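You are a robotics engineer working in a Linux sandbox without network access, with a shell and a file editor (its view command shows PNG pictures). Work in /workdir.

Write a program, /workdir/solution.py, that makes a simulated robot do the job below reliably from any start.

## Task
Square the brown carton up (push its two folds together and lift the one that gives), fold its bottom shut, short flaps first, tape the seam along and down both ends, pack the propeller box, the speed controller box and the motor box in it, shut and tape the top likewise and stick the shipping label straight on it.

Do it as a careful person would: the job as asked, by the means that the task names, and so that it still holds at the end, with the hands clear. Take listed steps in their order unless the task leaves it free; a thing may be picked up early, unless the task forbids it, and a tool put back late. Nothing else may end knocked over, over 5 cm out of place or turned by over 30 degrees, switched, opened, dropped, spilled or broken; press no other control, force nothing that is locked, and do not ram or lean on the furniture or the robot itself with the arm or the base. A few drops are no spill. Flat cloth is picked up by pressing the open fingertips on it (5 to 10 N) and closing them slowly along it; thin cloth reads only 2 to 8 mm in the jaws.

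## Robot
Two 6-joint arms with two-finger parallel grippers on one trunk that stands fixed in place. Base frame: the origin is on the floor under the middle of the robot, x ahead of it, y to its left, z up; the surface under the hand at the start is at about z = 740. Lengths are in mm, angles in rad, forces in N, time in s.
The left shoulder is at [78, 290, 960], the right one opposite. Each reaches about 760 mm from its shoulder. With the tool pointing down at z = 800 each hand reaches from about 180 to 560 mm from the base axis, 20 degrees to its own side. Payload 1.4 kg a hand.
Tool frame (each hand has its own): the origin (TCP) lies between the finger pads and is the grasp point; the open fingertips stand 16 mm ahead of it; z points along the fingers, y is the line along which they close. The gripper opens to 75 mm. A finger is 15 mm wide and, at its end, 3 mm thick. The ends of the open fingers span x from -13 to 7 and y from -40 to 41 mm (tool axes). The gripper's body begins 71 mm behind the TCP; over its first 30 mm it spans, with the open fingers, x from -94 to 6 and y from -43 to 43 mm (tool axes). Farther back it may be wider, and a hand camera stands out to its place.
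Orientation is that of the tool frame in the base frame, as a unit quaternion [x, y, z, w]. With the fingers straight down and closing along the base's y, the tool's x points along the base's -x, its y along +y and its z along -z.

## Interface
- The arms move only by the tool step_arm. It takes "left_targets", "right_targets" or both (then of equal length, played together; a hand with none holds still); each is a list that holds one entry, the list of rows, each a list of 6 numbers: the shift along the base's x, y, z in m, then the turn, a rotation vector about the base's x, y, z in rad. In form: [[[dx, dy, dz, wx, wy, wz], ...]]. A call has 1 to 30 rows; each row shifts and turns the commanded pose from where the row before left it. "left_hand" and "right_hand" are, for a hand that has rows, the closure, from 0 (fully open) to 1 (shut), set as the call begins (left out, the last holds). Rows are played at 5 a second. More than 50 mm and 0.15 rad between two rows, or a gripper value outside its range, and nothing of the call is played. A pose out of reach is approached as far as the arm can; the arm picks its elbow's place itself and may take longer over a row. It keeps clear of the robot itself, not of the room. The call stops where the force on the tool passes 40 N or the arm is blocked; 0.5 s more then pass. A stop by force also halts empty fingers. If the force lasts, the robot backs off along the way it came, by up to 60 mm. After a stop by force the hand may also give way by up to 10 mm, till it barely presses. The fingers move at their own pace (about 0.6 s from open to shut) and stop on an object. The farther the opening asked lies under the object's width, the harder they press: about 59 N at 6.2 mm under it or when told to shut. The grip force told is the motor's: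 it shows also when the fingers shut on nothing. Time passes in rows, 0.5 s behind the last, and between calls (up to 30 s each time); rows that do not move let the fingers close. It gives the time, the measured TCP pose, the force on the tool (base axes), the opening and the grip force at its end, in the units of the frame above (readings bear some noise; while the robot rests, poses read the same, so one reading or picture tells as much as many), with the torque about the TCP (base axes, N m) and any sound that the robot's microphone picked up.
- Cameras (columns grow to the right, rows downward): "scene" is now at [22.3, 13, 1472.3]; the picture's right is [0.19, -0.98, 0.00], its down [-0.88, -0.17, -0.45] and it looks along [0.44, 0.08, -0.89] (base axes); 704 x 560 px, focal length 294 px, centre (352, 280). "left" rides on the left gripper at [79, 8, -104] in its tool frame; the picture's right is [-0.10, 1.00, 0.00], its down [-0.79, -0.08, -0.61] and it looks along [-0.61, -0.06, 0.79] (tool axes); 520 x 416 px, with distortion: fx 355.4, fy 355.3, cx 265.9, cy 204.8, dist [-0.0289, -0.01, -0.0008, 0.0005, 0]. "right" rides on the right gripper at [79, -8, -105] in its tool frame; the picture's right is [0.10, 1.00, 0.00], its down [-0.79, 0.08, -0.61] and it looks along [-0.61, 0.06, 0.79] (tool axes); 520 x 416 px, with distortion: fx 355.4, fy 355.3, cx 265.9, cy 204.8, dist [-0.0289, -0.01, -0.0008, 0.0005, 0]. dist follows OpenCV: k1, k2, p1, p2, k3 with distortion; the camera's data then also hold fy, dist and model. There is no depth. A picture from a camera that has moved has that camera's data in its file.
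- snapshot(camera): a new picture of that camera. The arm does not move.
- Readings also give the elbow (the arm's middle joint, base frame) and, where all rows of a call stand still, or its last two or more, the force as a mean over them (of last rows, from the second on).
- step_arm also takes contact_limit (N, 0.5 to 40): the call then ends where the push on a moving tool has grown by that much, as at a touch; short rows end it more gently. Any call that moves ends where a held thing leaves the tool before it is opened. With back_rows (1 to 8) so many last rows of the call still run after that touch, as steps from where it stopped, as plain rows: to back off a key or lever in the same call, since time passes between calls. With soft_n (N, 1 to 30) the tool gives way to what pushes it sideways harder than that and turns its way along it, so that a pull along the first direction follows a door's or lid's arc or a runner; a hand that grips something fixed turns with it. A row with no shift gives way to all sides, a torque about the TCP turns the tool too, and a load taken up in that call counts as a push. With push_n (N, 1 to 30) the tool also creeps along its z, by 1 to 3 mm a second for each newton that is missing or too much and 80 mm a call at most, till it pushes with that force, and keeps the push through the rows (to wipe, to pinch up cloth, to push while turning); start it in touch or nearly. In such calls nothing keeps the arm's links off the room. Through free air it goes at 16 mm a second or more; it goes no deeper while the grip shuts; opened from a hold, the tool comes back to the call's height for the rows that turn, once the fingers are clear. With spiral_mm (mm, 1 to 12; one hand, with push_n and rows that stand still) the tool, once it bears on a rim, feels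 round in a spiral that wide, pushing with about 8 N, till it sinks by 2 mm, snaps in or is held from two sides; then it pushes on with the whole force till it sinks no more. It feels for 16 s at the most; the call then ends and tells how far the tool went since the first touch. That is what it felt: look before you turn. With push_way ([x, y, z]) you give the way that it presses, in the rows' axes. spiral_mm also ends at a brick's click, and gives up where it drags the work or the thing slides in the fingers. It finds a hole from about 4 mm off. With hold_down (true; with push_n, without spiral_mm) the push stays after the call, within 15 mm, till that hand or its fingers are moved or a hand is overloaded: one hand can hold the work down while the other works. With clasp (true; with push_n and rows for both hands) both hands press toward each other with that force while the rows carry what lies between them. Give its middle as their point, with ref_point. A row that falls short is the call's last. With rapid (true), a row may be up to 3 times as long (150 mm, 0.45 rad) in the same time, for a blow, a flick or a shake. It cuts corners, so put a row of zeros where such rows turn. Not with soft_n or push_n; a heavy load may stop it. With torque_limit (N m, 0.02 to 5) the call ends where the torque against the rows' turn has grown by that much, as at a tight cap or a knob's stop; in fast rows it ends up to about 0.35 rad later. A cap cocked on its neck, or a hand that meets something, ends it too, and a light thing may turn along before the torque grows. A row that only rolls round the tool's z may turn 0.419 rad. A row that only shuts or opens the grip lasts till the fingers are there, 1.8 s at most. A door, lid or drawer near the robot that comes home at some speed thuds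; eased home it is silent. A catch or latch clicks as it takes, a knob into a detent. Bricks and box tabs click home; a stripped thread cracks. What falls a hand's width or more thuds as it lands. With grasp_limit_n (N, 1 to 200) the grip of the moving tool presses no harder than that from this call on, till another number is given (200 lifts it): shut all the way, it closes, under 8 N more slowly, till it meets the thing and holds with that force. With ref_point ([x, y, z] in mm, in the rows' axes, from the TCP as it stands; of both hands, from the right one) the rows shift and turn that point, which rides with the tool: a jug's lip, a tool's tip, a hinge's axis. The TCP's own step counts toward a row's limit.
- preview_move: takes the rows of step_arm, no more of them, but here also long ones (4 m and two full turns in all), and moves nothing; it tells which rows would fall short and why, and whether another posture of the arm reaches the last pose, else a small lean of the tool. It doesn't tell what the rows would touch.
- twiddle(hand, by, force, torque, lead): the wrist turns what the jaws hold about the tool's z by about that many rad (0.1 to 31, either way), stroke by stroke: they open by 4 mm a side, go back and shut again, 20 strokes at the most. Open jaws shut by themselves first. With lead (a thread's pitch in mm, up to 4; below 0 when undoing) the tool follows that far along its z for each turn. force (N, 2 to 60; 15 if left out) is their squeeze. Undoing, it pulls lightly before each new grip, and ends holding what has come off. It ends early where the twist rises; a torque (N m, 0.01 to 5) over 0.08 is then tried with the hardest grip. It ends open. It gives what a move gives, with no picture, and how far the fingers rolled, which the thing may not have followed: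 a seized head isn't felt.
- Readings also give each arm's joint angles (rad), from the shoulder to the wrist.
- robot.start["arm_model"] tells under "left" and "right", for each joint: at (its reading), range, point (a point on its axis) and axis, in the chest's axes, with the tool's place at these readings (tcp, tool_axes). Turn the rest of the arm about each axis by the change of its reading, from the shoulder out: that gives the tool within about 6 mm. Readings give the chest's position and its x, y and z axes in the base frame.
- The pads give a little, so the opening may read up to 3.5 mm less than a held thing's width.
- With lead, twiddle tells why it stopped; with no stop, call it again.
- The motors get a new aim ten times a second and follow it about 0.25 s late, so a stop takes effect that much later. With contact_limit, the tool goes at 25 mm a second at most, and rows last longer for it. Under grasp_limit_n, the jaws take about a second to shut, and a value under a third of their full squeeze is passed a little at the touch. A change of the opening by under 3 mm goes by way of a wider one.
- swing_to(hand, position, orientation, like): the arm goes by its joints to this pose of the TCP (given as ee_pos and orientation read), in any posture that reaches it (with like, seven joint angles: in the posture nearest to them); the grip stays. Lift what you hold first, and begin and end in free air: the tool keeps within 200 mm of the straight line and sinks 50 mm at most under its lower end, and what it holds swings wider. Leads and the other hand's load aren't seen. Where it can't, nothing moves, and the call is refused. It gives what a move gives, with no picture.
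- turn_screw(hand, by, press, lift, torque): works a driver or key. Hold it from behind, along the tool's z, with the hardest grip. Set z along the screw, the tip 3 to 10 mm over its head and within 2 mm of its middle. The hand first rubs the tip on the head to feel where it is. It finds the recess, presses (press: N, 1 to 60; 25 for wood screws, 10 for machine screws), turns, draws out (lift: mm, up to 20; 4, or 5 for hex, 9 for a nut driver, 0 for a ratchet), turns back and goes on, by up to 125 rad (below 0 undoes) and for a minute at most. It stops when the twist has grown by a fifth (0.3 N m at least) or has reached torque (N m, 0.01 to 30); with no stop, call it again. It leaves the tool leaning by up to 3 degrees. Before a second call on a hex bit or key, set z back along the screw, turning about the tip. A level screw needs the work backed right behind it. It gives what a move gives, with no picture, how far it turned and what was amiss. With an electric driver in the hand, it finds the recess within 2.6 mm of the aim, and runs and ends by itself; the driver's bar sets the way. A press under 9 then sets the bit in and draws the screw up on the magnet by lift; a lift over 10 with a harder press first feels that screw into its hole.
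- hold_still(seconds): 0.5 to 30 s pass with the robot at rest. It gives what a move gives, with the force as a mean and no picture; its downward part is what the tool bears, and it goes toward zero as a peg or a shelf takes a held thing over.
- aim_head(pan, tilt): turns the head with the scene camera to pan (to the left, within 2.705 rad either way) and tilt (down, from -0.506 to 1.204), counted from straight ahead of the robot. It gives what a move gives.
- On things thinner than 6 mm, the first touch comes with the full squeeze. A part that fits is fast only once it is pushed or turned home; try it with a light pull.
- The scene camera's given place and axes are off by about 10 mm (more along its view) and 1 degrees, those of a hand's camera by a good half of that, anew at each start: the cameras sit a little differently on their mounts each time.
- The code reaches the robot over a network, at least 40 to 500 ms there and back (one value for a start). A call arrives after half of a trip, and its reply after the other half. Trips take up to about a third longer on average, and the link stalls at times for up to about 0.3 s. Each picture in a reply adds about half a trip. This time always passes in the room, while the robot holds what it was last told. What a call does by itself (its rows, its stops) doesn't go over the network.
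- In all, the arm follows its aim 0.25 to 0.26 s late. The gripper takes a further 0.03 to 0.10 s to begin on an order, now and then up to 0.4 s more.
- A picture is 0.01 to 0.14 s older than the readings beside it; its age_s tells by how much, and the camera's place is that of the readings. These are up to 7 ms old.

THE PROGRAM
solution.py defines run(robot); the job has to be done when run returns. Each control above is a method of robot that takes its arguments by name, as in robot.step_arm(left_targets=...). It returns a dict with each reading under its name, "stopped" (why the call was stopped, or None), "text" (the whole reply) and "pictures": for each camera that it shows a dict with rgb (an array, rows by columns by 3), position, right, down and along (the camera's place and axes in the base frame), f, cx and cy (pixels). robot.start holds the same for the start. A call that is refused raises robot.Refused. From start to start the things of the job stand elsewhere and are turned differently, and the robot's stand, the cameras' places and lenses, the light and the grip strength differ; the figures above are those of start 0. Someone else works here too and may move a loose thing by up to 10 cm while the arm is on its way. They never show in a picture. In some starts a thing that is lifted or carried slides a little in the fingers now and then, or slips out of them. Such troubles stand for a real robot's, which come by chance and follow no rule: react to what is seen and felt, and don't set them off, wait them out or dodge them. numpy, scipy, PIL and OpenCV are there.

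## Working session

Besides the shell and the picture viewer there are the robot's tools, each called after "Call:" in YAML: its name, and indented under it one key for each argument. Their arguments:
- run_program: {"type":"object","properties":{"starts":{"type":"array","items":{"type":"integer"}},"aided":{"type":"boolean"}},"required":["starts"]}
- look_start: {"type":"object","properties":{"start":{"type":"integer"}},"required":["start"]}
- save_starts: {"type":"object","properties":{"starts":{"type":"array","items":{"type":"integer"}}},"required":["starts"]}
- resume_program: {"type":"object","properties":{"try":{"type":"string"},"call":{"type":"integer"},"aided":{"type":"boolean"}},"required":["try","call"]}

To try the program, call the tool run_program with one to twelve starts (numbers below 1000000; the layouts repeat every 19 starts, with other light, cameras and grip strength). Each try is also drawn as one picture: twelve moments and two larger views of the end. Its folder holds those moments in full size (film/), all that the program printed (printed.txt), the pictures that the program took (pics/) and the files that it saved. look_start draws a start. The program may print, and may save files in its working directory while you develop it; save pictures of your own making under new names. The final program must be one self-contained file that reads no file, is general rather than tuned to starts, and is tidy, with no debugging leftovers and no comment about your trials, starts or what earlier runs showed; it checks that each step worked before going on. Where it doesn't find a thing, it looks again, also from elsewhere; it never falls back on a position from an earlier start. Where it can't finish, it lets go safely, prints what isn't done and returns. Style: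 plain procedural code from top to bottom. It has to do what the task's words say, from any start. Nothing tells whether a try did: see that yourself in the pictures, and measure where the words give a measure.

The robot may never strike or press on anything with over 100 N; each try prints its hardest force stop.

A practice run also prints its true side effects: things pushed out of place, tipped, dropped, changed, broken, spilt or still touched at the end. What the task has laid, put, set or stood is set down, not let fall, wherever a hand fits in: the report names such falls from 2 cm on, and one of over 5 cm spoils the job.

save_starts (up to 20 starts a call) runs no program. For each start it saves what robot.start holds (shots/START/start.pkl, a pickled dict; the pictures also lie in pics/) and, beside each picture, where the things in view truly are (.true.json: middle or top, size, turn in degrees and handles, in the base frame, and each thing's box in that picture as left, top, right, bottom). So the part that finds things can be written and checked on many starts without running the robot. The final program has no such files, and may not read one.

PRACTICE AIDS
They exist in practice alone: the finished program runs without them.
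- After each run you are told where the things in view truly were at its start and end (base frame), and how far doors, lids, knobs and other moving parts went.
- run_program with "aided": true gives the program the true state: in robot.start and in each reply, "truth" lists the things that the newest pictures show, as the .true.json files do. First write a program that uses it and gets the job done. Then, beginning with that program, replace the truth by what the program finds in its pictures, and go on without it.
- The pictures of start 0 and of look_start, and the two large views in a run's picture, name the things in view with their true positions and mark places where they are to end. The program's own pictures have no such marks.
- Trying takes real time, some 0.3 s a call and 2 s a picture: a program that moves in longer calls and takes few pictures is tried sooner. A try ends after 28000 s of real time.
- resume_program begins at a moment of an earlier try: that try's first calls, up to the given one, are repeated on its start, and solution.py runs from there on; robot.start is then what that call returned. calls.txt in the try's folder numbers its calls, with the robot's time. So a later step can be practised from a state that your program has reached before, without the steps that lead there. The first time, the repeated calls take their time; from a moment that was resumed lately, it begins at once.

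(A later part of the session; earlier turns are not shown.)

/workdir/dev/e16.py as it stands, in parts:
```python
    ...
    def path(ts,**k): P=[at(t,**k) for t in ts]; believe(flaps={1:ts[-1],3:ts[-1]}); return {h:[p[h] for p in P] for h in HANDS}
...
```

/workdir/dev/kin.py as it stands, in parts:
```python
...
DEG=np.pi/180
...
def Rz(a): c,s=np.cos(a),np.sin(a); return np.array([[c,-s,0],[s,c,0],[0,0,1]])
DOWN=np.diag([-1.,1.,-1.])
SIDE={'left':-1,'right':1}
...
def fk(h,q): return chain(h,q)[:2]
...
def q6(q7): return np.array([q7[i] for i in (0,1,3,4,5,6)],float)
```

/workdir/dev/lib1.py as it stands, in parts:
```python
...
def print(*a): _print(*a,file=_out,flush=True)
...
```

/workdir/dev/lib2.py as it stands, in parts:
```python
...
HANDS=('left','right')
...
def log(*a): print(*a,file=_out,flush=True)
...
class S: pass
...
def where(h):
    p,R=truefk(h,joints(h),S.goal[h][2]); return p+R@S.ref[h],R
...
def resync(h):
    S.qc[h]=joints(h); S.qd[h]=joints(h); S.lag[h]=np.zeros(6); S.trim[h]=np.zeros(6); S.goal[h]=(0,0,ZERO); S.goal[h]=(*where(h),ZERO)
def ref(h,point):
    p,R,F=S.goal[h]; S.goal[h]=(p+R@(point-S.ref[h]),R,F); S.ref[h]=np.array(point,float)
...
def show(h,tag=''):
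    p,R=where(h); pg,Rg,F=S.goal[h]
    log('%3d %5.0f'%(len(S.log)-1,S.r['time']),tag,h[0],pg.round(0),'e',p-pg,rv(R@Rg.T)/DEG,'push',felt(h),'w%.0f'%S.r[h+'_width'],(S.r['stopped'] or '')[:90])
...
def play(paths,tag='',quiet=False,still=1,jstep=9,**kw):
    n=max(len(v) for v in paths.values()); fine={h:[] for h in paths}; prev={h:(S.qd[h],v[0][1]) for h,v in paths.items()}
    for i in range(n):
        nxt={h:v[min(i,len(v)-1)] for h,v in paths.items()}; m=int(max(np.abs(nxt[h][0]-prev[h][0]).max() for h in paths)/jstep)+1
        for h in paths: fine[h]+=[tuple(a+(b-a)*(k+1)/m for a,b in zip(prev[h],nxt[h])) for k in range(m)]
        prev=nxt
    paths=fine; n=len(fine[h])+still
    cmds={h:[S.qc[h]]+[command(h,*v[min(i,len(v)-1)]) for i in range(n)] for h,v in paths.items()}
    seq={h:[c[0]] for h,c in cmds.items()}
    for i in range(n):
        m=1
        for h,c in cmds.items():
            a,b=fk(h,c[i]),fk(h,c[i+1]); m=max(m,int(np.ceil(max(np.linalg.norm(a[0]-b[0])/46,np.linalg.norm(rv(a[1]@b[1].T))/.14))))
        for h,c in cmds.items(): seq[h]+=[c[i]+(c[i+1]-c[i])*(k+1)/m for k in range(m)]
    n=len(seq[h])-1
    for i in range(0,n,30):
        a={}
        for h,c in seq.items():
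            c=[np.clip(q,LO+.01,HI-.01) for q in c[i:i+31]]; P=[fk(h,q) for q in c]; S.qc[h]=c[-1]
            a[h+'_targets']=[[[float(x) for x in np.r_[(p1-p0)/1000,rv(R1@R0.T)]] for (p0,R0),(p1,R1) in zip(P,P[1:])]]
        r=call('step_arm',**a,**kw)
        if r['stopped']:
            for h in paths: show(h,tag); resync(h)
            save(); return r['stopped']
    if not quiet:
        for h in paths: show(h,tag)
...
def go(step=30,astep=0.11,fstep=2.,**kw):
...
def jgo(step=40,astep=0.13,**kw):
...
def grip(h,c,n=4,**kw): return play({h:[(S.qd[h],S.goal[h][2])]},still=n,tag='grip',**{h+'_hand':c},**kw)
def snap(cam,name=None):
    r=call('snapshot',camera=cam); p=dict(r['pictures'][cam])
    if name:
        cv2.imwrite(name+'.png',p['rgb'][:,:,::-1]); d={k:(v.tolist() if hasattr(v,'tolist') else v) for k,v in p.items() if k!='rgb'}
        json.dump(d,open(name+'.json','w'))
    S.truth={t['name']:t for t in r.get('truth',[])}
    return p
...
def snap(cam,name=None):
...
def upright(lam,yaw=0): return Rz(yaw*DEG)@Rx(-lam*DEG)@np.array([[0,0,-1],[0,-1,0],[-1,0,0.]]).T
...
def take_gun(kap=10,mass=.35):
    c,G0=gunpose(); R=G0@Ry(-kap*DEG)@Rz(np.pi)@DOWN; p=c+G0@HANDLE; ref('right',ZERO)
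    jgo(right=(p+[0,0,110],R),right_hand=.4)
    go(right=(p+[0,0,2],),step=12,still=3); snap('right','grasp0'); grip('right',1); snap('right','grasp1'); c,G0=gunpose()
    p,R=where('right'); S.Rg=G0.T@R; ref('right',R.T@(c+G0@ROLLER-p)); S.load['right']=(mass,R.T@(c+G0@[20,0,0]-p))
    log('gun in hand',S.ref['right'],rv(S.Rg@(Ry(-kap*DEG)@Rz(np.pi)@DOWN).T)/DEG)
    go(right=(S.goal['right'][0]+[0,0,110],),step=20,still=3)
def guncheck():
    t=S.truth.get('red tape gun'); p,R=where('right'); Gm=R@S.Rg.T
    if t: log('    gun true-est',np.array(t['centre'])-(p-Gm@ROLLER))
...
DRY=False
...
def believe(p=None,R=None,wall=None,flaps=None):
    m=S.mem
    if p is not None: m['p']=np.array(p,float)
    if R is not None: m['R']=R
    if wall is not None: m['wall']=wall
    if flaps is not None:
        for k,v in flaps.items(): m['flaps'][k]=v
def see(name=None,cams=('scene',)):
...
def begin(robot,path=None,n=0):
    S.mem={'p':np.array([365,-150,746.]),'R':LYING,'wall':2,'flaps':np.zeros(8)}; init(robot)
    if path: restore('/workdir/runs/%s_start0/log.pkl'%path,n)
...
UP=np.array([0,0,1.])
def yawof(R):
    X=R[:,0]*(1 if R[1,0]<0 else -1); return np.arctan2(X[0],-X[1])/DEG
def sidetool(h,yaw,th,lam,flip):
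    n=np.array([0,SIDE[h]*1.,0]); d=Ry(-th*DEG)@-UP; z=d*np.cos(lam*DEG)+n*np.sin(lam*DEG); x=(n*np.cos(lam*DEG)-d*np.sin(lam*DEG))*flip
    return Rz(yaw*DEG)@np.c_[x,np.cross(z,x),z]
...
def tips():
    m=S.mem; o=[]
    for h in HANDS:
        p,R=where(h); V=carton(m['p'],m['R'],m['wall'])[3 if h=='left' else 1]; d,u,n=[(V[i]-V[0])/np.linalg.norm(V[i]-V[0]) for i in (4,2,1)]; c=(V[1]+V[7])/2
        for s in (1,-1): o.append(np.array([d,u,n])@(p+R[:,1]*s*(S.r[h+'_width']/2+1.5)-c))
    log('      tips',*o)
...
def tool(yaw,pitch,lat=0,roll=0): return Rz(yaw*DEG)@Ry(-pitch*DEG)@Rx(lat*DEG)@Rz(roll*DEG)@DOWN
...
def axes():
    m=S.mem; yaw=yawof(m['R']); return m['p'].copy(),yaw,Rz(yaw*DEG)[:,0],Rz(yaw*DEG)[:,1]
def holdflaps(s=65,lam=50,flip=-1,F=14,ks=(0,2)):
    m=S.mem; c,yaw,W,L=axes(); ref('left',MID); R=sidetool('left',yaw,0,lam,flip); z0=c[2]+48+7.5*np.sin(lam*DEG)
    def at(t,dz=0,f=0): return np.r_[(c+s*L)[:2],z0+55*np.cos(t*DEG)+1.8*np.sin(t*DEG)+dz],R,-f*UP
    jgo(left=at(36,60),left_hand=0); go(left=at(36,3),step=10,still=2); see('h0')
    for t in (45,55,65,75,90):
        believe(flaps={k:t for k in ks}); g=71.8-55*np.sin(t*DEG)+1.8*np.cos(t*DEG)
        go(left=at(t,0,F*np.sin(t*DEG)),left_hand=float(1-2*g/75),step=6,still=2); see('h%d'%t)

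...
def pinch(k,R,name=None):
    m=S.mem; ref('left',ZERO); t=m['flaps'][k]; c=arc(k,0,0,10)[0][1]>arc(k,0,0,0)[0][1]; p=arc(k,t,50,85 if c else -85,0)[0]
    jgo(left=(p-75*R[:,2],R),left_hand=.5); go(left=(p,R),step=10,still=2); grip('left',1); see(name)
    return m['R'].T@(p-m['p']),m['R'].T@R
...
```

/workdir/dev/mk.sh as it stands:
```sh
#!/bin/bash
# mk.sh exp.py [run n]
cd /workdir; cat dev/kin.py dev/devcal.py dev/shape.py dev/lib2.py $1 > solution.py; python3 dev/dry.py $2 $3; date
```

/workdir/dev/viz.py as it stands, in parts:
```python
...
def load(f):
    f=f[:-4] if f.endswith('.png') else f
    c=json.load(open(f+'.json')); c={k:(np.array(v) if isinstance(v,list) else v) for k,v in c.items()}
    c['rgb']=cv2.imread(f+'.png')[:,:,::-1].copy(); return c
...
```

View /tmp/a.png

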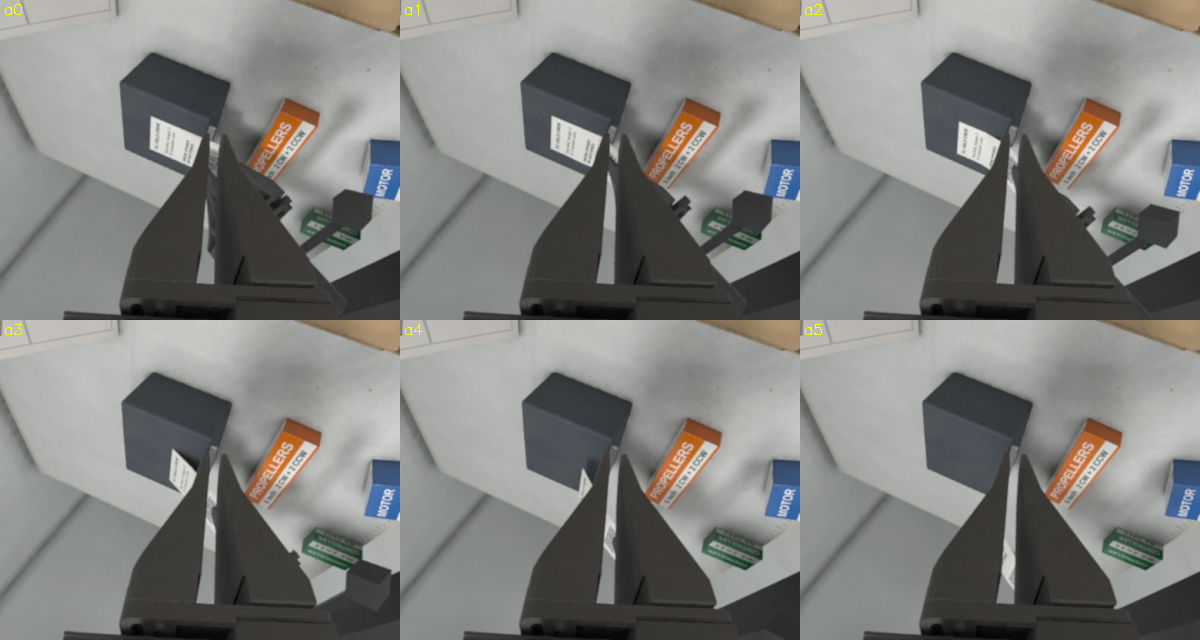

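View /tmp/b.png

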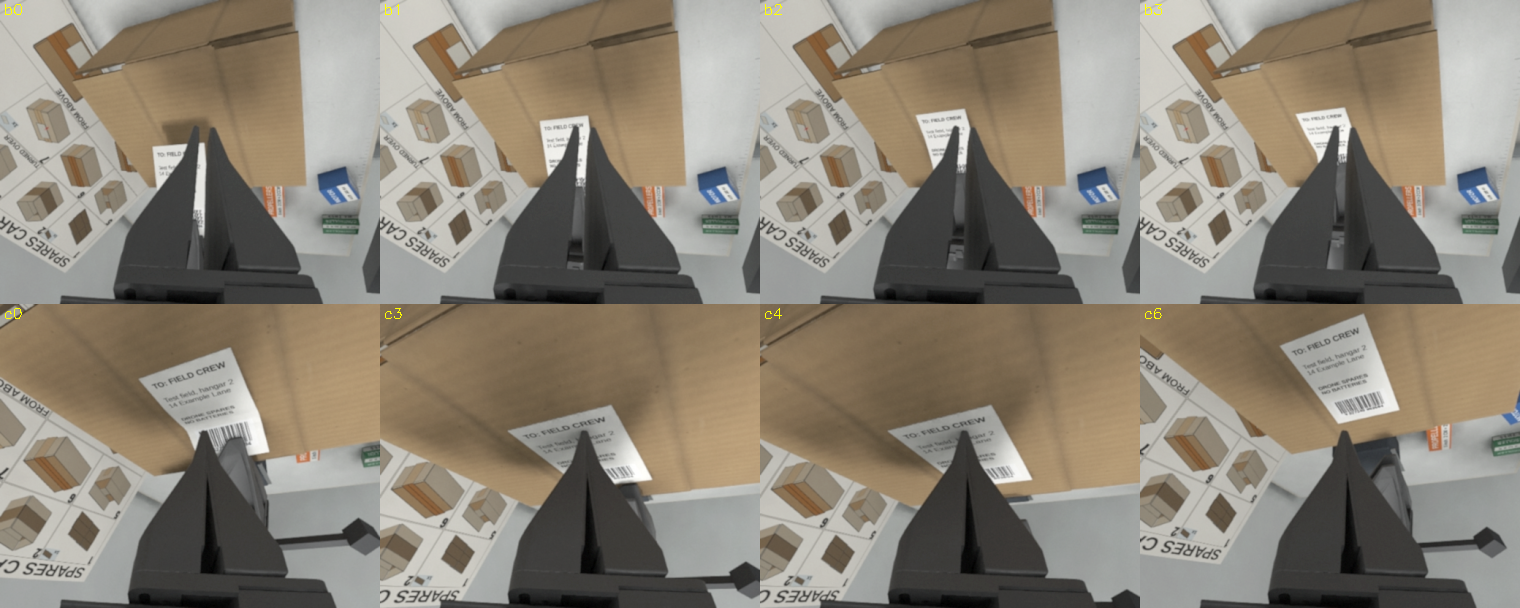

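```bash
cd /workdir
cat > dev/e24.py <<'E'
def slide(k,c1,yaw1):
    m=S.mem; c0,R0=m['p'].copy(),m['R']; y0=yawof(R0); t=m['flaps'][k]; a,B=pinch(k,sidetool('left',y0,-t,74,-1),'s0')
    def body(u): return np.r_[c0[:2]+(np.array(c1)-c0[:2])*u,c0[2]],Rz((yaw1-y0)*u*DEG)@R0
    believe(*body(1)); go(left=[(body(u)[0]+body(u)[1]@a+[0,0,2],body(u)[1]@B) for u in np.linspace(0,1,5)[1:]],step=10,astep=.05,still=3); grip('left',.6)
    p,R,F=S.goal['left']; go(left=(p-70*R[:,2],),step=10); see('s1')
def run(robot):
    begin(robot,'033',32); m=S.mem
    slide(0,(450,-160),40); c,yaw,W,L=axes()
    ref('right',ZERO); jgo(right=([290,-640,900],Rz(40*DEG)@DOWN),left=(c+120*L+[0,0,190],sidetool('left',yaw,0,50,-1))); snap('right')
    take_gun(15,.45)
    holdflaps(); c,yaw,W,L=axes(); top=c[2]+49.8; B=np.zeros(3)
    def g(s,z,l,f=ZERO): return np.r_[(c+s*L)[:2],top+z]+B,upright(l,yaw)@S.Rg,f
    def loc():
        p,R=where('right'); log('      at s %.1f w %.1f z %.1f'%((p-c)@L,(p-c)@W,p[2]-top)); return np.array([(p-c)@L,(p-c)@W,p[2]-top])
    def land(s,z,l,f=ZERO,use=(1,1,1)):
        for i in range(3):
            e=(np.array([s,0,z])-loc())*use
            if np.abs(e).max()<2 or DRY: break
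            B[:]+=.8*(e[0]*L+e[1]*W+e[2]*UP); go(right=g(s,z,l,f),still=3,quiet=True)
    go(right=(S.goal['right'][0]+[0,0,40],)); jgo(right=g(-220,-30,-35)); go(right=g(-135,-50,-25),step=12,still=3); land(-135,-50,-25); see('a'); guncheck()
    go(right=g(-118,-50,-25),step=5,still=1)
    go(right=[g(-117,-50,-25,2*L),g(-117,-50,-25,5.5*L)],still=3); loc()
    go(right=g(-117,-6,-25,5.5*L),step=5,still=2); loc()
    go(right=[g(-117,-6,-25,1*L),g(-117,4,-22),g(-112,12,-18),g(-96,12,-12)],step=4,still=2); land(-96,11,-12)
    go(right=[g(-96,10,-12,-2*UP+.5*L),g(-96,10,-12,-7*UP+L)],still=3); loc(); see('a1')
    for s,l in ((-70,-5),(-40,0)):
        go(right=g(s,10,l,-7*UP+L),step=5,still=2); loc()
    see('a2')
    p,R,F=S.goal['left']; go(left=(p,R,ZERO),still=2); go(left=(p+[0,0,25],),step=5,still=3); see('a3')
    R=tool(yaw-140,60,0,0); ref('left',np.array([-8,0,16.])); p=np.r_[(c+60*L+58*W)[:2],top]
    go(left=(S.goal['left'][0]+[0,40,40],)); jgo(left=(p+[0,0,40],R),left_hand=1); go(left=(p+[0,0,1],),step=8,still=2); go(left=(p,R,-14*UP),still=2); see('a4')
    for s,l in ((-10,8),(30,20),(60,35),(88,50)):
        go(right=g(s,10,l,-7*UP+L*(s<80)),step=5,astep=.05,still=2); loc()
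    see('a5'); B[:]=0
    go(right=[g(92,10,52,-1*UP),g(112,14,55),g(123,6,56),g(123,-10,56)],step=4,still=2); land(120,-10,56)
    go(right=[g(117,-10,56,-2*L-.5*UP),g(117,-10,56,-5.5*L-UP)],still=3); loc(); see('a6')
    for z in (-20,-35,-50):
        go(right=g(117,z,56,-5.5*L-.5*UP),step=5,still=2); loc(); see('b%d'%-z)
    for l in (48,40,32):
        go(right=g(117,-50,l,-4*L),astep=.04,still=2); loc()
    go(right=[g(120,-50,35),g(150,-30,45),g(160,30,45)],step=8); see('c')
E
dev/mk.sh dev/e24.py 033 32
```

```text
call 3 {('l', 'front bottom flap'): (-2, 'fin+1')}
call 4 {('l', 'front bottom flap'): (-1, 'fin+1')}
   !! unreachable right -1.19 [-25.9  71.7  13.8  44.2  19.9  -4.2] |  23    56  r [ 591. -329.  879.] e [-17.2  13.5   9.2] [-0. 
   !! unreachable right -0.64 [-25.3  71.1  13.8  43.5  20.8  -4.2] |  24    60  r [ 537. -263.  859.] e [16.7 -2.6 23.2] [-1.5 -5
time 129
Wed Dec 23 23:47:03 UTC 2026
```

```bash
cd /workdir; sed -i 's/jgo(right=g(-220,-30,-35)); go(right=g(-135,-50,-25)/jgo(right=g(-150,10,-15)); go(right=g(-135,-50,-25)/; s/slide(0,(450,-160),40)/slide(0,(430,-160),38)/' dev/e24.py; dev/mk.sh dev/e24.py 033 32
```

```text
call 3 {('l', 'front bottom flap'): (-2, 'fin+1')}
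call 4 {('l', 'front bottom flap'): (-1, 'fin+1')}
time 129
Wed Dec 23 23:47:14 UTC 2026
```

Call:
resume_program:
  try: "033_start0"
  call: 123
  aided: true

```text
start 0: the program ran to its end; ended at 411 s after 76 calls; force stops 0; side effects: spares carton is still touched; sc gun is still touched; spares carton back bottom is still touched; picture: runs/039_start0/film.png
truly, at the start (base frame, mm): brown carton middle [365.0, -80.0, 742.0], turned -90.0 degrees; propeller box middle [365.0, 155.0, 754.0], turned -93.0 degrees; brown carton inside top [323.0, -80.0, 813.0], turned -90.0 degrees; speed controller box middle [222.0, 278.0, 753.0], turned 2.0 degrees; motor box middle [237.0, 108.0, 761.0], turned -65.0 degrees; shipping label middle [468.0, 150.0, 815.0], turned -90.0 degrees; brown carton left bottom flap middle [285.0, -45.0, 748.0], turned to 0.0 degrees (shut 90.0, open 0.0); brown carton left wall middle [365.0, -45.0, 748.0], turned to 2.0 degrees (shut 90.0, open 0.0); brown carton front bottom flap middle [281.0, -80.0, 742.0], turned to 0.0 degrees (shut 90.0, open 0.0); brown carton left top flap middle [445.0, -45.0, 748.0], turned to 0.0 degrees (shut 90.0, open 0.0); brown carton front top flap middle [449.0, -80.0, 742.0], turned to 0.0 degrees (shut 90.0, open 0.0); brown carton back bottom flap middle [281.0, -220.0, 751.0], turned to 0.0 degrees (shut 90.0, open 0.0); brown carton back wall middle [365.0, -220.0, 751.0], turned to 178.0 degrees (shut 90.0, open 0.0); brown carton back top flap middle [449.0, -220.0, 751.0], turned to 0.0 degrees (shut 90.0, open 0.0); label feeder middle [501.0, 150.0, 777.0], turned -90.0 degrees; carton leaflet middle [699.0, -150.0, 873.0], turned -90.0 degrees
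truly, at the end (base frame, mm): brown carton middle [228.0, 11.0, 860.0], turned -51.0 degrees; speed controller box middle [222.0, 278.0, 753.0], turned 2.0 degrees; shipping label middle [467.0, 151.0, 815.0], turned -91.0 degrees; red tape gun middle [273.0, 50.0, 1052.0], turned -41.0 degrees; brown carton back top flap middle [335.0, 104.0, 775.0], turned to 1.4 degrees (shut 90.0, open 0.0); brown carton back wall middle [336.0, 105.0, 859.0], turned to 88.0 degrees (shut 90.0, open 0.0); brown carton right bottom flap middle [326.0, 2.0, 905.0], turned to 88.1 degrees (shut 90.0, open 0.0); brown carton front bottom flap middle [246.0, 26.0, 935.0], turned to 40.7 degrees (shut 90.0, open 0.0); brown carton back bottom flap middle [321.0, 93.0, 937.0], turned to 32.9 degrees (shut 90.0, open 0.0); label feeder middle [500.0, 151.0, 777.0], turned -91.0 degrees; brown carton left bottom flap middle [238.0, 114.0, 905.0], turned to 87.8 degrees (shut 90.0, open 0.0); brown carton front top flap middle [227.0, 10.0, 776.0], turned to -0.5 degrees (shut 90.0, open 0.0); brown carton left wall middle [214.0, 141.0, 859.0], turned to 92.0 degrees (shut 90.0, open 0.0); brown carton left top flap middle [215.0, 140.0, 779.0], turned to 1.5 degrees (shut 90.0, open 0.0); carton leaflet middle [699.0, -150.0, 873.0], turned -90.0 degrees
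truly, parts that move: brown carton left bottom flap turns from 90 (shut) to 0 (open) degrees: 0 at the start, 0 to 90 on the way, 87.8 at the end; brown carton left wall turns from 90 (shut) to 0 (open) degrees: 2 at the start, 2 to 92 on the way, 92 at the end; brown carton front bottom flap turns from 90 (shut) to 0 (open) degrees: 0 at the start, 0 to 90.3 on the way, 40.7 at the end; brown carton left top flap turns from 90 (shut) to 0 (open) degrees: 0 at the start, 0 to 1.7 on the way, 1.5 at the end; brown carton front top flap turns from 90 (shut) to 0 (open) degrees: 0 at the start, -1.4 to 4.1 on the way, -0.5 at the end; brown carton back bottom flap turns from 90 (shut) to 0 (open) degrees: 0 at the start, 0 to 90.3 on the way, 32.9 at the end; brown carton back wall turns from 90 (shut) to 0 (open) degrees: 178 at the start, 88 to 178 on the way, 88 at the end; brown carton back top flap turns from 90 (shut) to 0 (open) degrees: 0 at the start, -1.1 to 1.4 on the way, 1.4 at the end
```

```bash
cd /workdir; cat runs/039_start0/out.txt | cut -c1-170
```

```text
  1   257  l [411.  40. 965.] e [-1.  -1.7 -4.2] [-0.1  0.4 -0.8] push [0.5 0.4 0.5] w38 
  2   260  l [411. -33. 948.] e [-0.4  0.8 -3. ] [-0.3  0.9 -0.4] push [ 0.2 -1.  -0.7] w38 
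  3   263 grip l [411. -33. 948.] e [-0.2 -0.7  2.4] [-0.9  1.8 -0.5] push [ 0.6 -1.3 -2. ] w3 
    C: [ 468.8 -109.3  861.8] yaw 10.9 up [  1.5 -88.5  -0.1] wall 89.9 flaps 38 85 37 85 -1 -0 2? 0 res 0.6
  5   267  l [ 345. -120.  949.] e [ 2.8  2.6 -4.2] [-0.7 -0.   0. ] push [ 0.6 -3.6 -2.4] w3 
  6   270 grip l [ 345. -120.  949.] e [ 3.7  3.3 -5.2] [-0.6 -0.   0.1] push [ 0.6 -4.1 -2.5] w30 
  7   272  l [314. -60. 966.] e [-3.  -0.4 -6.7] [-0.5  0.6 -1. ] push [ 0.6 -1.1 -1.5] w30 
    C: [ 443.8 -130.7  859. ] yaw 44.5 up [ -0.  -89.9   0.1] wall 89.5 flaps 35 86 37 86 2 -0? 1 0 res 0.7
  9   276  l [ 360.  -45. 1049.] e [-0.2  0.7 -5.3] [ 0.   0.7 -0.3] push [-1.2  0.5  1.2] w30 
  9   276  r [ 290. -640.  900.] e [-2.3 -1.4 -2.3] [ 0.2  1.7 -0.1] push [ 0.4 -0.5 -0.5] w0 
 11   283  r [ 294. -630.  879.] e [ 5.  -7.9  3. ] [-2.  -1.9  0.2] push [-0.6  1.4 -1.2] w45 
 12   287  r [ 294. -630.  771.] e [ 1.2 -0.4 -3.8] [-0.1 -1.2 -0.5] push [-0.1  1.2 -0.3] w45 
 14   290 grip r [ 294. -630.  771.] e [ 1.  -0.8 -4.1] [-0.2 -1.4 -0.5] push [ 0.1  1.4 -0.6] w22 
gun in hand [173.   33.9  48. ] [-1.  -1.   0.5]
 16   293  r [ 454. -541.  879.] e [ 0.4 -0.1 -1.7] [ 0.4 -0.8 -0.7] push [ 0.4  0.9 -0.7] w22 
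 17   295  l [ 398.  -84. 1018.] e [-2.1  1.4 -8.7] [ 0.2  0.8 -0.3] push [-1.2  1.1  1.6] w75 
 18   297  l [398. -84. 961.] e [-0.9 -0.9 -0.2] [-0.6 -0.  -0.4] push [-0.5  0.6  0.2] w75 
    C: [ 443.8 -131.   859.1] yaw 44.3 up [  0.  -89.9   0.1] wall 89.6 flaps 37 86 39 86 2 -0? 1? 0 res 0.5
 20   300  l [398. -84. 953.] e [ -4.6   4.7 -20.3] [ 1.8  1.7 -0.3] push [-2.5  2.8 -5.4] w68 
    C: [ 443.7 -131.2  859.1] yaw 44.3 up [  0.1 -89.8  -0.1] wall 89.8 flaps 62 88 63 88 2 -0? 1? 0 res 0.6
 22   303  l [398. -84. 946.] e [ -5.7   6.2 -20.3] [ 2.   1.9 -0.3] push [-2.2  2.4 -7.3] w56 
    C: [ 443.7 -131.2  859. ] yaw 44.3 up [  0.1 -89.8  -0.1] wall 89.8 flaps 73 89 74 88 2 -0? 1? 0 res 0.4
 24   305  l [398. -84. 938.] e [ -7.3   8.5 -26.4] [ 3.   2.7 -0.4] push [-2.6  2.7 -7.2] w45 
    C: [ 443.7 -131.2  858.9] yaw 44.3 up [  0.1 -89.9  -0.1] wall 89.8 flaps 90 90 90 90 2 -0? 1? 0 res 0.4
 26   308  l [398. -84. 929.] e [ -4.2   4.2 -17.9] [ 1.5  1.3 -0.3] push [-2.7  3.1 -9.1] w39 
    C: [ 443.7 -131.2  859. ] yaw 44.3 up [  0.1 -89.9  -0.1] wall 89.8 flaps 90 90 90 90 2 -0? 1? 0 res 0.4
 28   311  l [398. -84. 915.] e [  9.4 -11.6  10.3] [-3.6 -3.  -0.2] push [ -4.    4.5 -11.5] w34 stopped in row 5 (left hand): the arm was blocked (hand on something out
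    C: [ 443.7 -131.1  859. ] yaw 44.5 up [  0.1 -89.9  -0. ] wall 89.8 flaps 78 89 79 89 2 -0? 1? 0 res 0.5
 30   313  r [ 454. -541.  919.] e [ -5.4  -0.6 -32.2] [ 0.7  1.8 -0.5] push [-0.7  1.   2.1] w22 
 31   320  r [ 549. -238.  919.] e [  5.4   4.1 -24.3] [ 1.4 -3.8 -1.5] push [-5.2 -0.3 -7.1] w22 
 32   322  r [ 538. -227.  859.] e [ -1.8   5.9 -26.4] [ 1.7 -2.  -2.4] push [-6.1 -0.3 -7.5] w22 
      at s -129.5 w 2.8 z -76.4
      at s -134.5 w -0.4 z -62.3
      at s -132.1 w -1.7 z -57.0
    C: [ 443.7 -131.1  859.1] yaw 44.5 up [  0.1 -89.9  -0. ] wall 89.8 flaps 76 89 76 89 2 -0? 1? 0 res 0.5
    gun true-est [-0.2  1.  -0.2]
 37   330  r [ 531. -221.  895.] e [ -3.3   3.9 -34.1] [ 1.5 -1.1 -2.2] push [-5.7 -0.1 -5.8] w22 
      HEARD rip
 38   332  r [ 530. -220.  895.] e [-37.1  30.5 -17. ] [ 6.5  5.5 -1. ] push [-10.1   0.9  -8.5] w22 
      at s -76.4 w -5.7 z -30.4
 39   336  r [ 530. -220.  939.] e [-45.   36.7 -23.2] [7.5 6.8 0. ] push [-11.2  -0.7  -8.5] w22 
      at s -66.4 w -7.0 z 7.4
 40   340  r [ 516. -205.  957.] e [  1.1   1.9 -32.8] [ 1.4 -2.6 -1.8] push [-4.6 -0.3 -4.9] w22 
      at s -102.5 w 1.6 z 15.8
      at s -97.8 w -0.3 z 10.2
 42   344  r [ 511. -202.  952.] e [-25.1  -0.1 -56.1] [ 0.5  3.7 -2.9] push [-4.7 -0.2 -4.5] w22 
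      at s -80.4 w -19.8 z -13.3
    C: [410.5 -98.4 859. ] yaw 43.6 up [  0.1 -89.9  -0.1] wall 88.9 flaps 71 89 72 89 1 -0? 1? 0 res 0.5
 44   348  r [ 493. -184.  952.] e [-15.5 -14.3 -68.3] [-1.4  2.8 -3.5] push [-6.4 -0.2 -0.9] w22 
      at s -71.2 w -22.9 z -25.5
 45   350  r [ 472. -162.  952.] e [-13.8 -21.2 -67.1] [-2.4  2.4 -4.1] push [-8.8 -1.4  3.1] w22 
      at s -47.4 w -26.5 z -24.3
    C: [394.4 -82.1 859.1] yaw 42.5 up [  0.  -89.9   0.1] wall 87.2 flaps 72 89 71 89 1 -0? 1? 0 res 0.6
 47   353  l [407. -95. 924.] e [ 3.7 -4.2 10. ] [-1.3 -1.3 -0.1] push [ 0.1 -0.1 -1.2] w34 
 48   355  l [407. -95. 949.] e [-2.1  3.8 -5.5] [1.  0.9 0. ] push [ 0.4 -0.7  0.2] w34 
    C: [392.4 -79.8 859.1] yaw 42.7 up [  0.  -89.9  -0. ] wall 87.2 flaps 64 89 64 89 1 -0? 1 0 res 0.5
 50   357  l [410. -58. 996.] e [ -7.2   9.2 -14.9] [ 2.8  1.8 -0.3] push [ 1.  -1.2  0.7] w33 
 51   360  l [443. -48. 949.] e [ -6.2  11.  -15.6] [ 4.  -1.   0.4] push [-0.3  1.   4.5] w0 
 52   363  l [443. -48. 910.] e [ 3.5  3.3 10.7] [-0.4 -4.3 -0.8] push [-0.7 -0.5 -0.9] w0 
 53   365  l [443. -48. 909.] e [-26.8  49.6 -97. ] [17.1  7.5  3.7] push [-1.2  0.9  4.9] w0 
    C: [375.6 -74.2 858.9] yaw 42.0 up [  0.1 -89.9   0. ] wall 87.3 flaps 51 89 52 89 2 -0? -1 0 res 0.5
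 55   369  r [ 451. -141.  952.] e [-45.8  -5.6 -76.6] [-0.4  7.4 -1.2] push [-10.9  -6.9  10.4] w22 
      at s 16.1 w -38.5 z -33.8
 56   372  r [ 423. -112.  952.] e [-51.8 -16.7 -85.4] [-2.6  8.4 -0.3] push [-14.8  -8.7  18. ] w22 
      at s 52.4 w -50.4 z -42.6
      HEARD snap
 57   374  r [402. -91. 952.] e [-31.  -22.6 -78.4] [-4.1  4.9 -0.2] push [-2.8 -2.6 -3. ] w22 
      at s 63.7 w -39.8 z -35.7
 58   377  r [382. -71. 952.] e [-14.8 -16.2 -62.9] [-2.6  1.7 -0.1] push [ 3.4 -2.5 -9. ] w22 
      at s 84.8 w -23.7 z -20.1
    C: [289.6  31.8 859. ] yaw 37.4 up [  0. -90.   0.] wall 87.2 flaps 57 88 42 89 1 -0? -1? 1 res 0.7
 60   384  r [358. -43. 899.] e [  8.1 -22.1  -1.8] [-0.8 -6.2 -2.8] push [  4.7  -1.8 -11.6] w22 
      at s 101.5 w -9.7 z -11.8
      at s 103.8 w -9.4 z -11.9
      at s 113.4 w -6.1 z -10.3
 64   392  r [353. -10. 902.] e [  8.8 -50.9  -6.9] [-6.  -6.1 -4.9] push [ 5.5 -4.8 -8.5] w22 
      at s 107.6 w -9.2 z -13.7
    C: [284.   44.9 859. ] yaw 39.1 up [  0. -90.   0.] wall 89.0 flaps 61 87 40 88 0 -0? 1 2 res 0.6
 66   394  r [353. -10. 892.] e [ 11.7 -53.4   0.5] [-6.2 -7.1 -5.6] push [ 4.6 -4.6 -9. ] w22 
      at s 103.7 w -8.9 z -16.3
    C: [284.1  44.9 858.9] yaw 39.1 up [  0. -90.  -0.] wall 89.0 flaps 65 88 40 88 0 -0? 1 2 res 0.6
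 68   397  r [353. -10. 877.] e [ 14.7 -56.3  11.2] [-6.4 -8.4 -6.3] push [  4.3  -4.4 -10.7] w22 
      at s 99.6 w -8.8 z -20.6
    C: [284.   44.9 859. ] yaw 39.1 up [  0.1 -89.9   0. ] wall 89.0 flaps 69 88 41 88 0 -0? 1 2 res 0.6
 70   399  r [353. -10. 862.] e [ 17.3 -62.8  21.2] [-7.  -9.5 -7.5] push [  3.7  -3.9 -11.8] w22 
      at s 93.1 w -11.5 z -25.6
    C: [284.   44.9 859. ] yaw 39.1 up [  0. -90.   0.] wall 89.0 flaps 74 88 41 89 0 -0? 1? 2 res 0.6
 72   402  r [353. -10. 862.] e [ 20.1 -60.5  12.3] [-5.7 -9.2 -7.4] push [  4.6  -3.  -13.2] w22 
      at s 92.8 w -7.8 z -34.5
 73   404  r [353. -10. 862.] e [ 23.1 -58.    3. ] [-5.  -8.7 -7.3] push [  5.7  -2.3 -13.3] w22 
      at s 92.4 w -3.9 z -43.8
 74   406  r [353. -10. 862.] e [ 26.1 -53.1  -6.5] [-4.7 -8.3 -7. ] push [  7.1  -1.2 -13.5] w22 
      at s 93.9 w 1.6 z -53.3
 75   411  r [323.  21. 942.] e [  3.  -18.9 -23.4] [-0.3 -4.2 -2.1] push [ 5.8 -1.3 -9.7] w22 
    C: [281.8  57.9 859.4] yaw 39.1 up [  0.2 -89.6  -0.3] wall 92.0 flaps 41 88 33 88 -0 -0? 1 2 res 0.5
```

View /workdir/runs/039_start0/film.png

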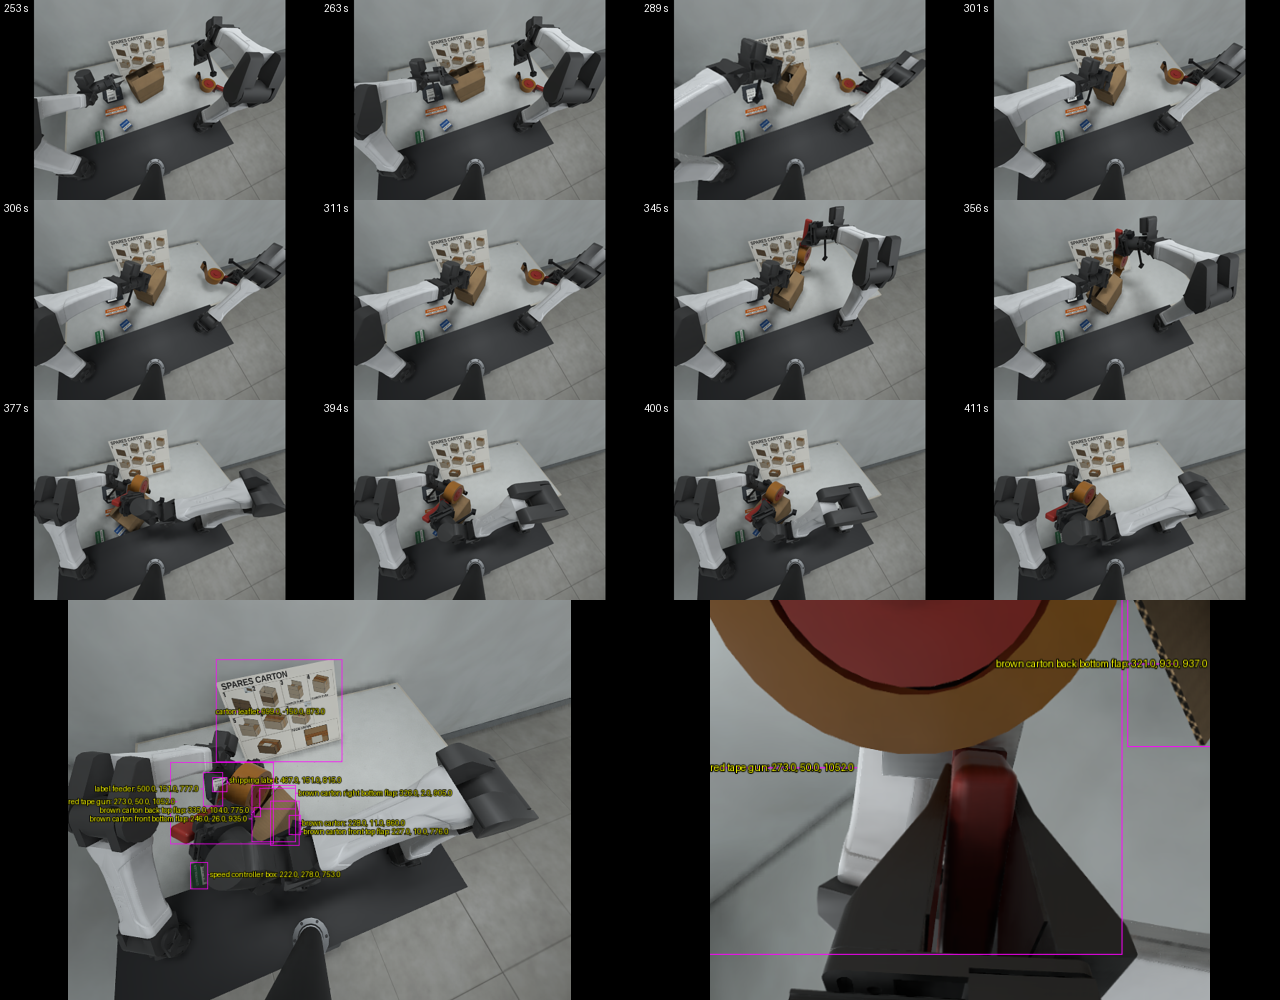

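```bash
cd /workdir; cat > /tmp/b.py <<'E'
import sys,pickle,glob; sys.path.insert(0,'dev')
from kin import *
np.set_printoptions(precision=1,suppress=True,linewidth=200)
rv=lambda R:Rot.from_matrix(R).as_rotvec()
big=[]
for f in sorted(glob.glob('runs/0[1-3]*/log.pkl')):
    try: L=pickle.load(open(f,'rb'))
    except: continue
    for i,e in enumerate(L):
        if len(e)<4 or e[0]!='step_arm': continue
        r=e[2]
        for h in SIDE:
            if h+'_targets' not in e[1]: continue
            q=q6(r[h+'_joint angles']); a=fk(h,q); b=fk(h,e[3][h]); d=np.linalg.norm(a[0]-b[0]); w=np.linalg.norm(rv(a[1]@b[1].T))/DEG
            if r['stopped'] and h in r['stopped']: print(f[5:8],i,h,len(e[1][h+'_targets'][0]),'d %.0f w %.1f'%(d,w),np.array(r[h+'_ft_force']),r['stopped'][:230])
            elif not r['stopped']: big.append((round(d),round(w,1),f[5:8],i,h,np.round(r[h+'_ft_force']).tolist(),((e[3][h]-q)/DEG).round(0).tolist()))
for b in sorted(big)[-14:]: print(b)
L=pickle.load(open('runs/039_start0/log.pkl','rb')); print(L[28][2]['text']); print(np.array(L[28][1]['left_targets'][0])*[1000,1000,1000,57,57,57])
for i in (24,26,28): print((L[i][3]['left']-q6(L[i][2]['left_joint angles']))/DEG, L[i][2]['left_ft_force'],L[i][2]['left_ee_pos'],fk('left',L[i][3]['left'])[0])
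E
python3 /tmp/b.py
```

```text
016 3 right 16 d 138 w 27.5 [-1.3 -0.8  2.2] stopped in row 9 (right hand): the arm was blocked; the commanded pose is now the measured one
016 4 right 13 d 111 w 23.3 [-1.3 -0.5  1.6] stopped in row 13 (right hand): the arm was blocked; the commanded pose is now the measured one
020 22 left 5 d 17 w 1.8 [ 0.4 -1.4 -0.7] stopped in row 5 (left hand): the force on the tool passed its limit at 40 N (the readings are from after the stop); the commanded pose is now the measured one
033 27 left 17 d 109 w 20.3 [0.  0.2 0.3] stopped in row 17 (left hand): the arm was blocked; the commanded pose is now the measured one
039 28 left 5 d 144 w 27.7 [ 0.1 -0.7  1.6] stopped in row 5 (left hand): the arm was blocked (hand on something outside); the commanded pose is now the measured one
(84, np.float64(20.7), '032', 38, 'right', [11.0, 4.0, 5.0], [0.0, 1.0, 4.0, 15.0, 2.0, 1.0])
(84, np.float64(20.7), '032', 40, 'right', [12.0, 4.0, 6.0], [0.0, 1.0, 4.0, 15.0, 2.0, 1.0])
(84, np.float64(20.7), '032', 46, 'right', [13.0, 4.0, 7.0], [0.0, 1.0, 4.0, 15.0, 2.0, 1.0])
(84, np.float64(20.9), '032', 26, 'right', [9.0, 4.0, 6.0], [1.0, 2.0, 4.0, 15.0, 3.0, 0.0])
(86, np.float64(16.4), '039', 22, 'left', [-1.0, -1.0, 12.0], [0.0, 4.0, 3.0, 10.0, 1.0, -0.0])
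(90, np.float64(17.0), '039', 24, 'left', [-0.0, -0.0, 12.0], [0.0, 4.0, 3.0, 10.0, 1.0, -0.0])
(91, np.float64(14.3), '015', 18, 'left', [-5.0, 5.0, 21.0], [0.0, 6.0, 3.0, 5.0, 2.0, -0.0])
(93, np.float64(17.6), '034', 18, 'left', [0.0, -1.0, 15.0], [-0.0, 4.0, 4.0, 8.0, 6.0, 0.0])
(98, np.float64(4.0), '037', 32, 'right', [0.0, 1.0, -2.0], [2.0, 9.0, 12.0, -22.0, 6.0, -2.0])
(99, np.float64(16.8), '037', 17, 'left', [-8.0, 1.0, 15.0], [-0.0, 8.0, -2.0, 5.0, 14.0, -1.0])
(107, np.float64(20.3), '039', 26, 'left', [-1.0, 2.0, 15.0], [0.0, 5.0, 3.0, 12.0, 1.0, -0.0])
(111, np.float64(20.5), '034', 20, 'left', [-0.0, 0.0, 16.0], [0.0, 5.0, 5.0, 9.0, 6.0, 0.0])
(112, np.float64(3.9), '037', 34, 'right', [0.0, 1.0, -2.0], [2.0, 11.0, 13.0, -25.0, 6.0, -2.0])
(113, np.float64(17.0), '036', 17, 'left', [0.0, 1.0, 21.0], [0.0, 9.0, -1.0, 6.0, 12.0, -3.0])
time: 311.0
left_ee_pos: [403.9, -86.4, 931.4]
left_orientation: [0.349, 0.823, -0.182, 0.41]
left_ft_force: [0.1, -0.7, 1.6]
left_mean force: [-0.68, 0.33, 16.17]
left_moment: [0.04, -0.01, -0.01]
left_width: 33.6
left_gripper_force: 0.6
left_joint angles: [0.848, 0.377, 0.0, 1.822, 0.014, 1.592, 0.033]
left_elbow: [137.0, 212.0, 1206.0]
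right_ee_pos: [285.0, -638.3, 877.1]
right_orientation: [0.932, 0.343, 0.115, -0.02]
right_ft_force: [0.5, -0.2, -2.2]
right_mean force: [0.22, -0.11, -6.4]
right_moment: [-0.15, 0.09, -0.03]
right_width: 21.9
right_gripper_force: 58.9
right_joint angles: [-1.18, 0.637, 0.0, 1.454, 1.084, 1.339, 1.253]
right_elbow: [128.0, -464.1, 1171.8]
left joints allow a turn about the tool's z of: [2.094, -2.094]
chest position: [0.1, -0.1, 959.9]
chest axes: [[1.0, 0.0, 0.0], [0.0, 1.0, 0.0001], [0.0, -0.0001, 1.0]]
head pan, tilt: [-0.351, 1.098]
stops so far: 2
stopped in row 5 (left hand): the arm was blocked (hand on something outside); the commanded pose is now the measured one
[[-1.2  1.2 -5.3  0.2  0.1  0. ]
 [-1.2  1.2 -5.3  0.2  0.1  0. ]
 [-1.2  1.2 -5.3  0.2  0.1  0. ]
 [ 0.   0.   0.   0.   0.   0. ]
 [ 0.   0.   0.   0.   0.   0. ]]
[ 0.2  3.8  3.2  9.9  0.9 -0.1] [-0.4, -0.1, 12.4] [386.7, -67.5, 920.3] [347.5 -20.9 853.2]
[ 0.1  4.7  3.4 12.2  0.8 -0.1] [-1.1, 2.3, 14.6] [389.7, -71.5, 918.8] [343.  -16.  840.4]
[ 0.2  5.8  4.1 17.7  0.8 -0.3] [0.1, -0.7, 1.6] [403.9, -86.4, 931.4] [339.4 -12.3 824.6]
```

```bash
cd /workdir
python3 - <<'E'
s=open('dev/lib2.py').read()
s=s.replace("for h in paths: show(h,tag); resync(h)","for h in HANDS: show(h,tag); resync(h)")
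open('dev/lib2.py','w').write(s)
s=open('dev/e24.py').read()
a=s.index("    begin(robot"); b=s.index("    holdflaps()")
s=s[:a]+"    begin(robot,'039',16); m=S.mem\n"+s[b:].replace("holdflaps()","holdflaps(lam=42,F=11.5)").replace("-14*UP","-11*UP").replace("jgo(right=g(-150,10,-15))","jgo(right=g(-145,10,-15))")
s=s.replace("    go(right=[g(-117,-50,-25,2*L)","    p,R,F=S.goal['left']; go(left=[(p,R,F),(p,R,F-2.5*L)],right=[g(-117,-50,-25,2*L)").replace("go(right=[g(-117,-6,-25,1*L)","go(left=(p,R,F),right=[g(-117,-6,-25,1*L)")
s=s.replace("    go(right=[g(117,-10,56,-2*L","    p,R,F=S.goal['left']; go(left=[(p,R,F),(p,R,F+2.5*L)],right=[g(117,-10,56,-2*L").replace("go(right=[g(120,-50,35)","go(left=(p,R,F),right=[g(120,-50,35)")
open('dev/e24.py','w').write(s)
E
dev/mk.sh dev/e24.py 039 16; sed -n '138,142p' runs/039_start0/calls.txt | cut -c1-100
```

```text
time 93
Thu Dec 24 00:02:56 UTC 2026
138 289.9 s snapshot
139 293.1 s step_arm
140 294.7 s step_arm
141 297.3 s step_arm
142 297.7 s snapshot
```

Call:
resume_program:
  try: "039_start0"
  call: 139
  aided: true

```text
start 0: the program ran to its end; ended at 411 s after 60 calls; force stops 0; side effects: spares carton back bottom is still touched; sc gun is still touched; picture: runs/040_start0/film.png
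truly, at the start (base frame, mm): brown carton middle [365.0, -80.0, 742.0], turned -90.0 degrees; propeller box middle [365.0, 155.0, 754.0], turned -93.0 degrees; brown carton inside top [323.0, -80.0, 813.0], turned -90.0 degrees; speed controller box middle [222.0, 278.0, 753.0], turned 2.0 degrees; motor box middle [237.0, 108.0, 761.0], turned -65.0 degrees; shipping label middle [468.0, 150.0, 815.0], turned -90.0 degrees; brown carton left bottom flap middle [285.0, -45.0, 748.0], turned to 0.0 degrees (shut 90.0, open 0.0); brown carton left wall middle [365.0, -45.0, 748.0], turned to 2.0 degrees (shut 90.0, open 0.0); brown carton front bottom flap middle [281.0, -80.0, 742.0], turned to 0.0 degrees (shut 90.0, open 0.0); brown carton left top flap middle [445.0, -45.0, 748.0], turned to 0.0 degrees (shut 90.0, open 0.0); brown carton front top flap middle [449.0, -80.0, 742.0], turned to 0.0 degrees (shut 90.0, open 0.0); brown carton back bottom flap middle [281.0, -220.0, 751.0], turned to 0.0 degrees (shut 90.0, open 0.0); brown carton back wall middle [365.0, -220.0, 751.0], turned to 178.0 degrees (shut 90.0, open 0.0); brown carton back top flap middle [449.0, -220.0, 751.0], turned to 0.0 degrees (shut 90.0, open 0.0); label feeder middle [501.0, 150.0, 777.0], turned -90.0 degrees; carton leaflet middle [699.0, -150.0, 873.0], turned -90.0 degrees
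truly, at the end (base frame, mm): brown carton middle [393.0, -181.0, 859.0], turned -45.0 degrees; brown carton inside top [445.0, -131.0, 901.0], turned -45.0 degrees; speed controller box middle [222.0, 278.0, 753.0], turned 2.0 degrees; motor box middle [237.0, 108.0, 761.0], turned -65.0 degrees; shipping label middle [467.0, 151.0, 815.0], turned -91.0 degrees; brown carton back bottom flap middle [471.0, -106.0, 907.0], turned to 90.3 degrees (shut 90.0, open 0.0); red tape gun middle [289.0, 26.0, 1070.0], turned -44.0 degrees; brown carton left bottom flap middle [395.0, -80.0, 903.0], turned to 90.0 degrees (shut 90.0, open 0.0); brown carton back wall middle [497.0, -81.0, 859.0], turned to 90.4 degrees (shut 90.0, open 0.0); brown carton left wall middle [370.0, -55.0, 859.0], turned to 89.6 degrees (shut 90.0, open 0.0); brown carton front bottom flap middle [419.0, -156.0, 907.0], turned to 90.2 degrees (shut 90.0, open 0.0); brown carton right bottom flap middle [495.0, -181.0, 903.0], turned to 90.0 degrees (shut 90.0, open 0.0); brown carton left top flap middle [370.0, -55.0, 779.0], turned to 0.0 degrees (shut 90.0, open 0.0); brown carton front top flap middle [394.0, -181.0, 775.0], turned to 0.7 degrees (shut 90.0, open 0.0); label feeder middle [500.0, 151.0, 777.0], turned -91.0 degrees; carton leaflet middle [699.0, -150.0, 873.0], turned -90.0 degrees
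truly, parts that move: brown carton left bottom flap turns from 90 (shut) to 0 (open) degrees: 0 at the start, 0 to 90 on the way, 90 at the end; brown carton left wall turns from 90 (shut) to 0 (open) degrees: 2 at the start, 2 to 89.9 on the way, 89.6 at the end; brown carton front bottom flap turns from 90 (shut) to 0 (open) degrees: 0 at the start, 0 to 90.3 on the way, 90.2 at the end; brown carton left top flap turns from 90 (shut) to 0 (open) degrees: 0 at the start, 0 to 0 on the way, 0 at the end; brown carton front top flap turns from 90 (shut) to 0 (open) degrees: 0 at the start, -1.4 to 4.1 on the way, 0.7 at the end; brown carton back bottom flap turns from 90 (shut) to 0 (open) degrees: 0 at the start, 0 to 90.4 on the way, 90.3 at the end; brown carton back wall turns from 90 (shut) to 0 (open) degrees: 178 at the start, 90.1 to 178 on the way, 90.4 at the end; brown carton back top flap turns from 90 (shut) to 0 (open) degrees: 0 at the start, 0 to 1.2 on the way, 1.2 at the end
```

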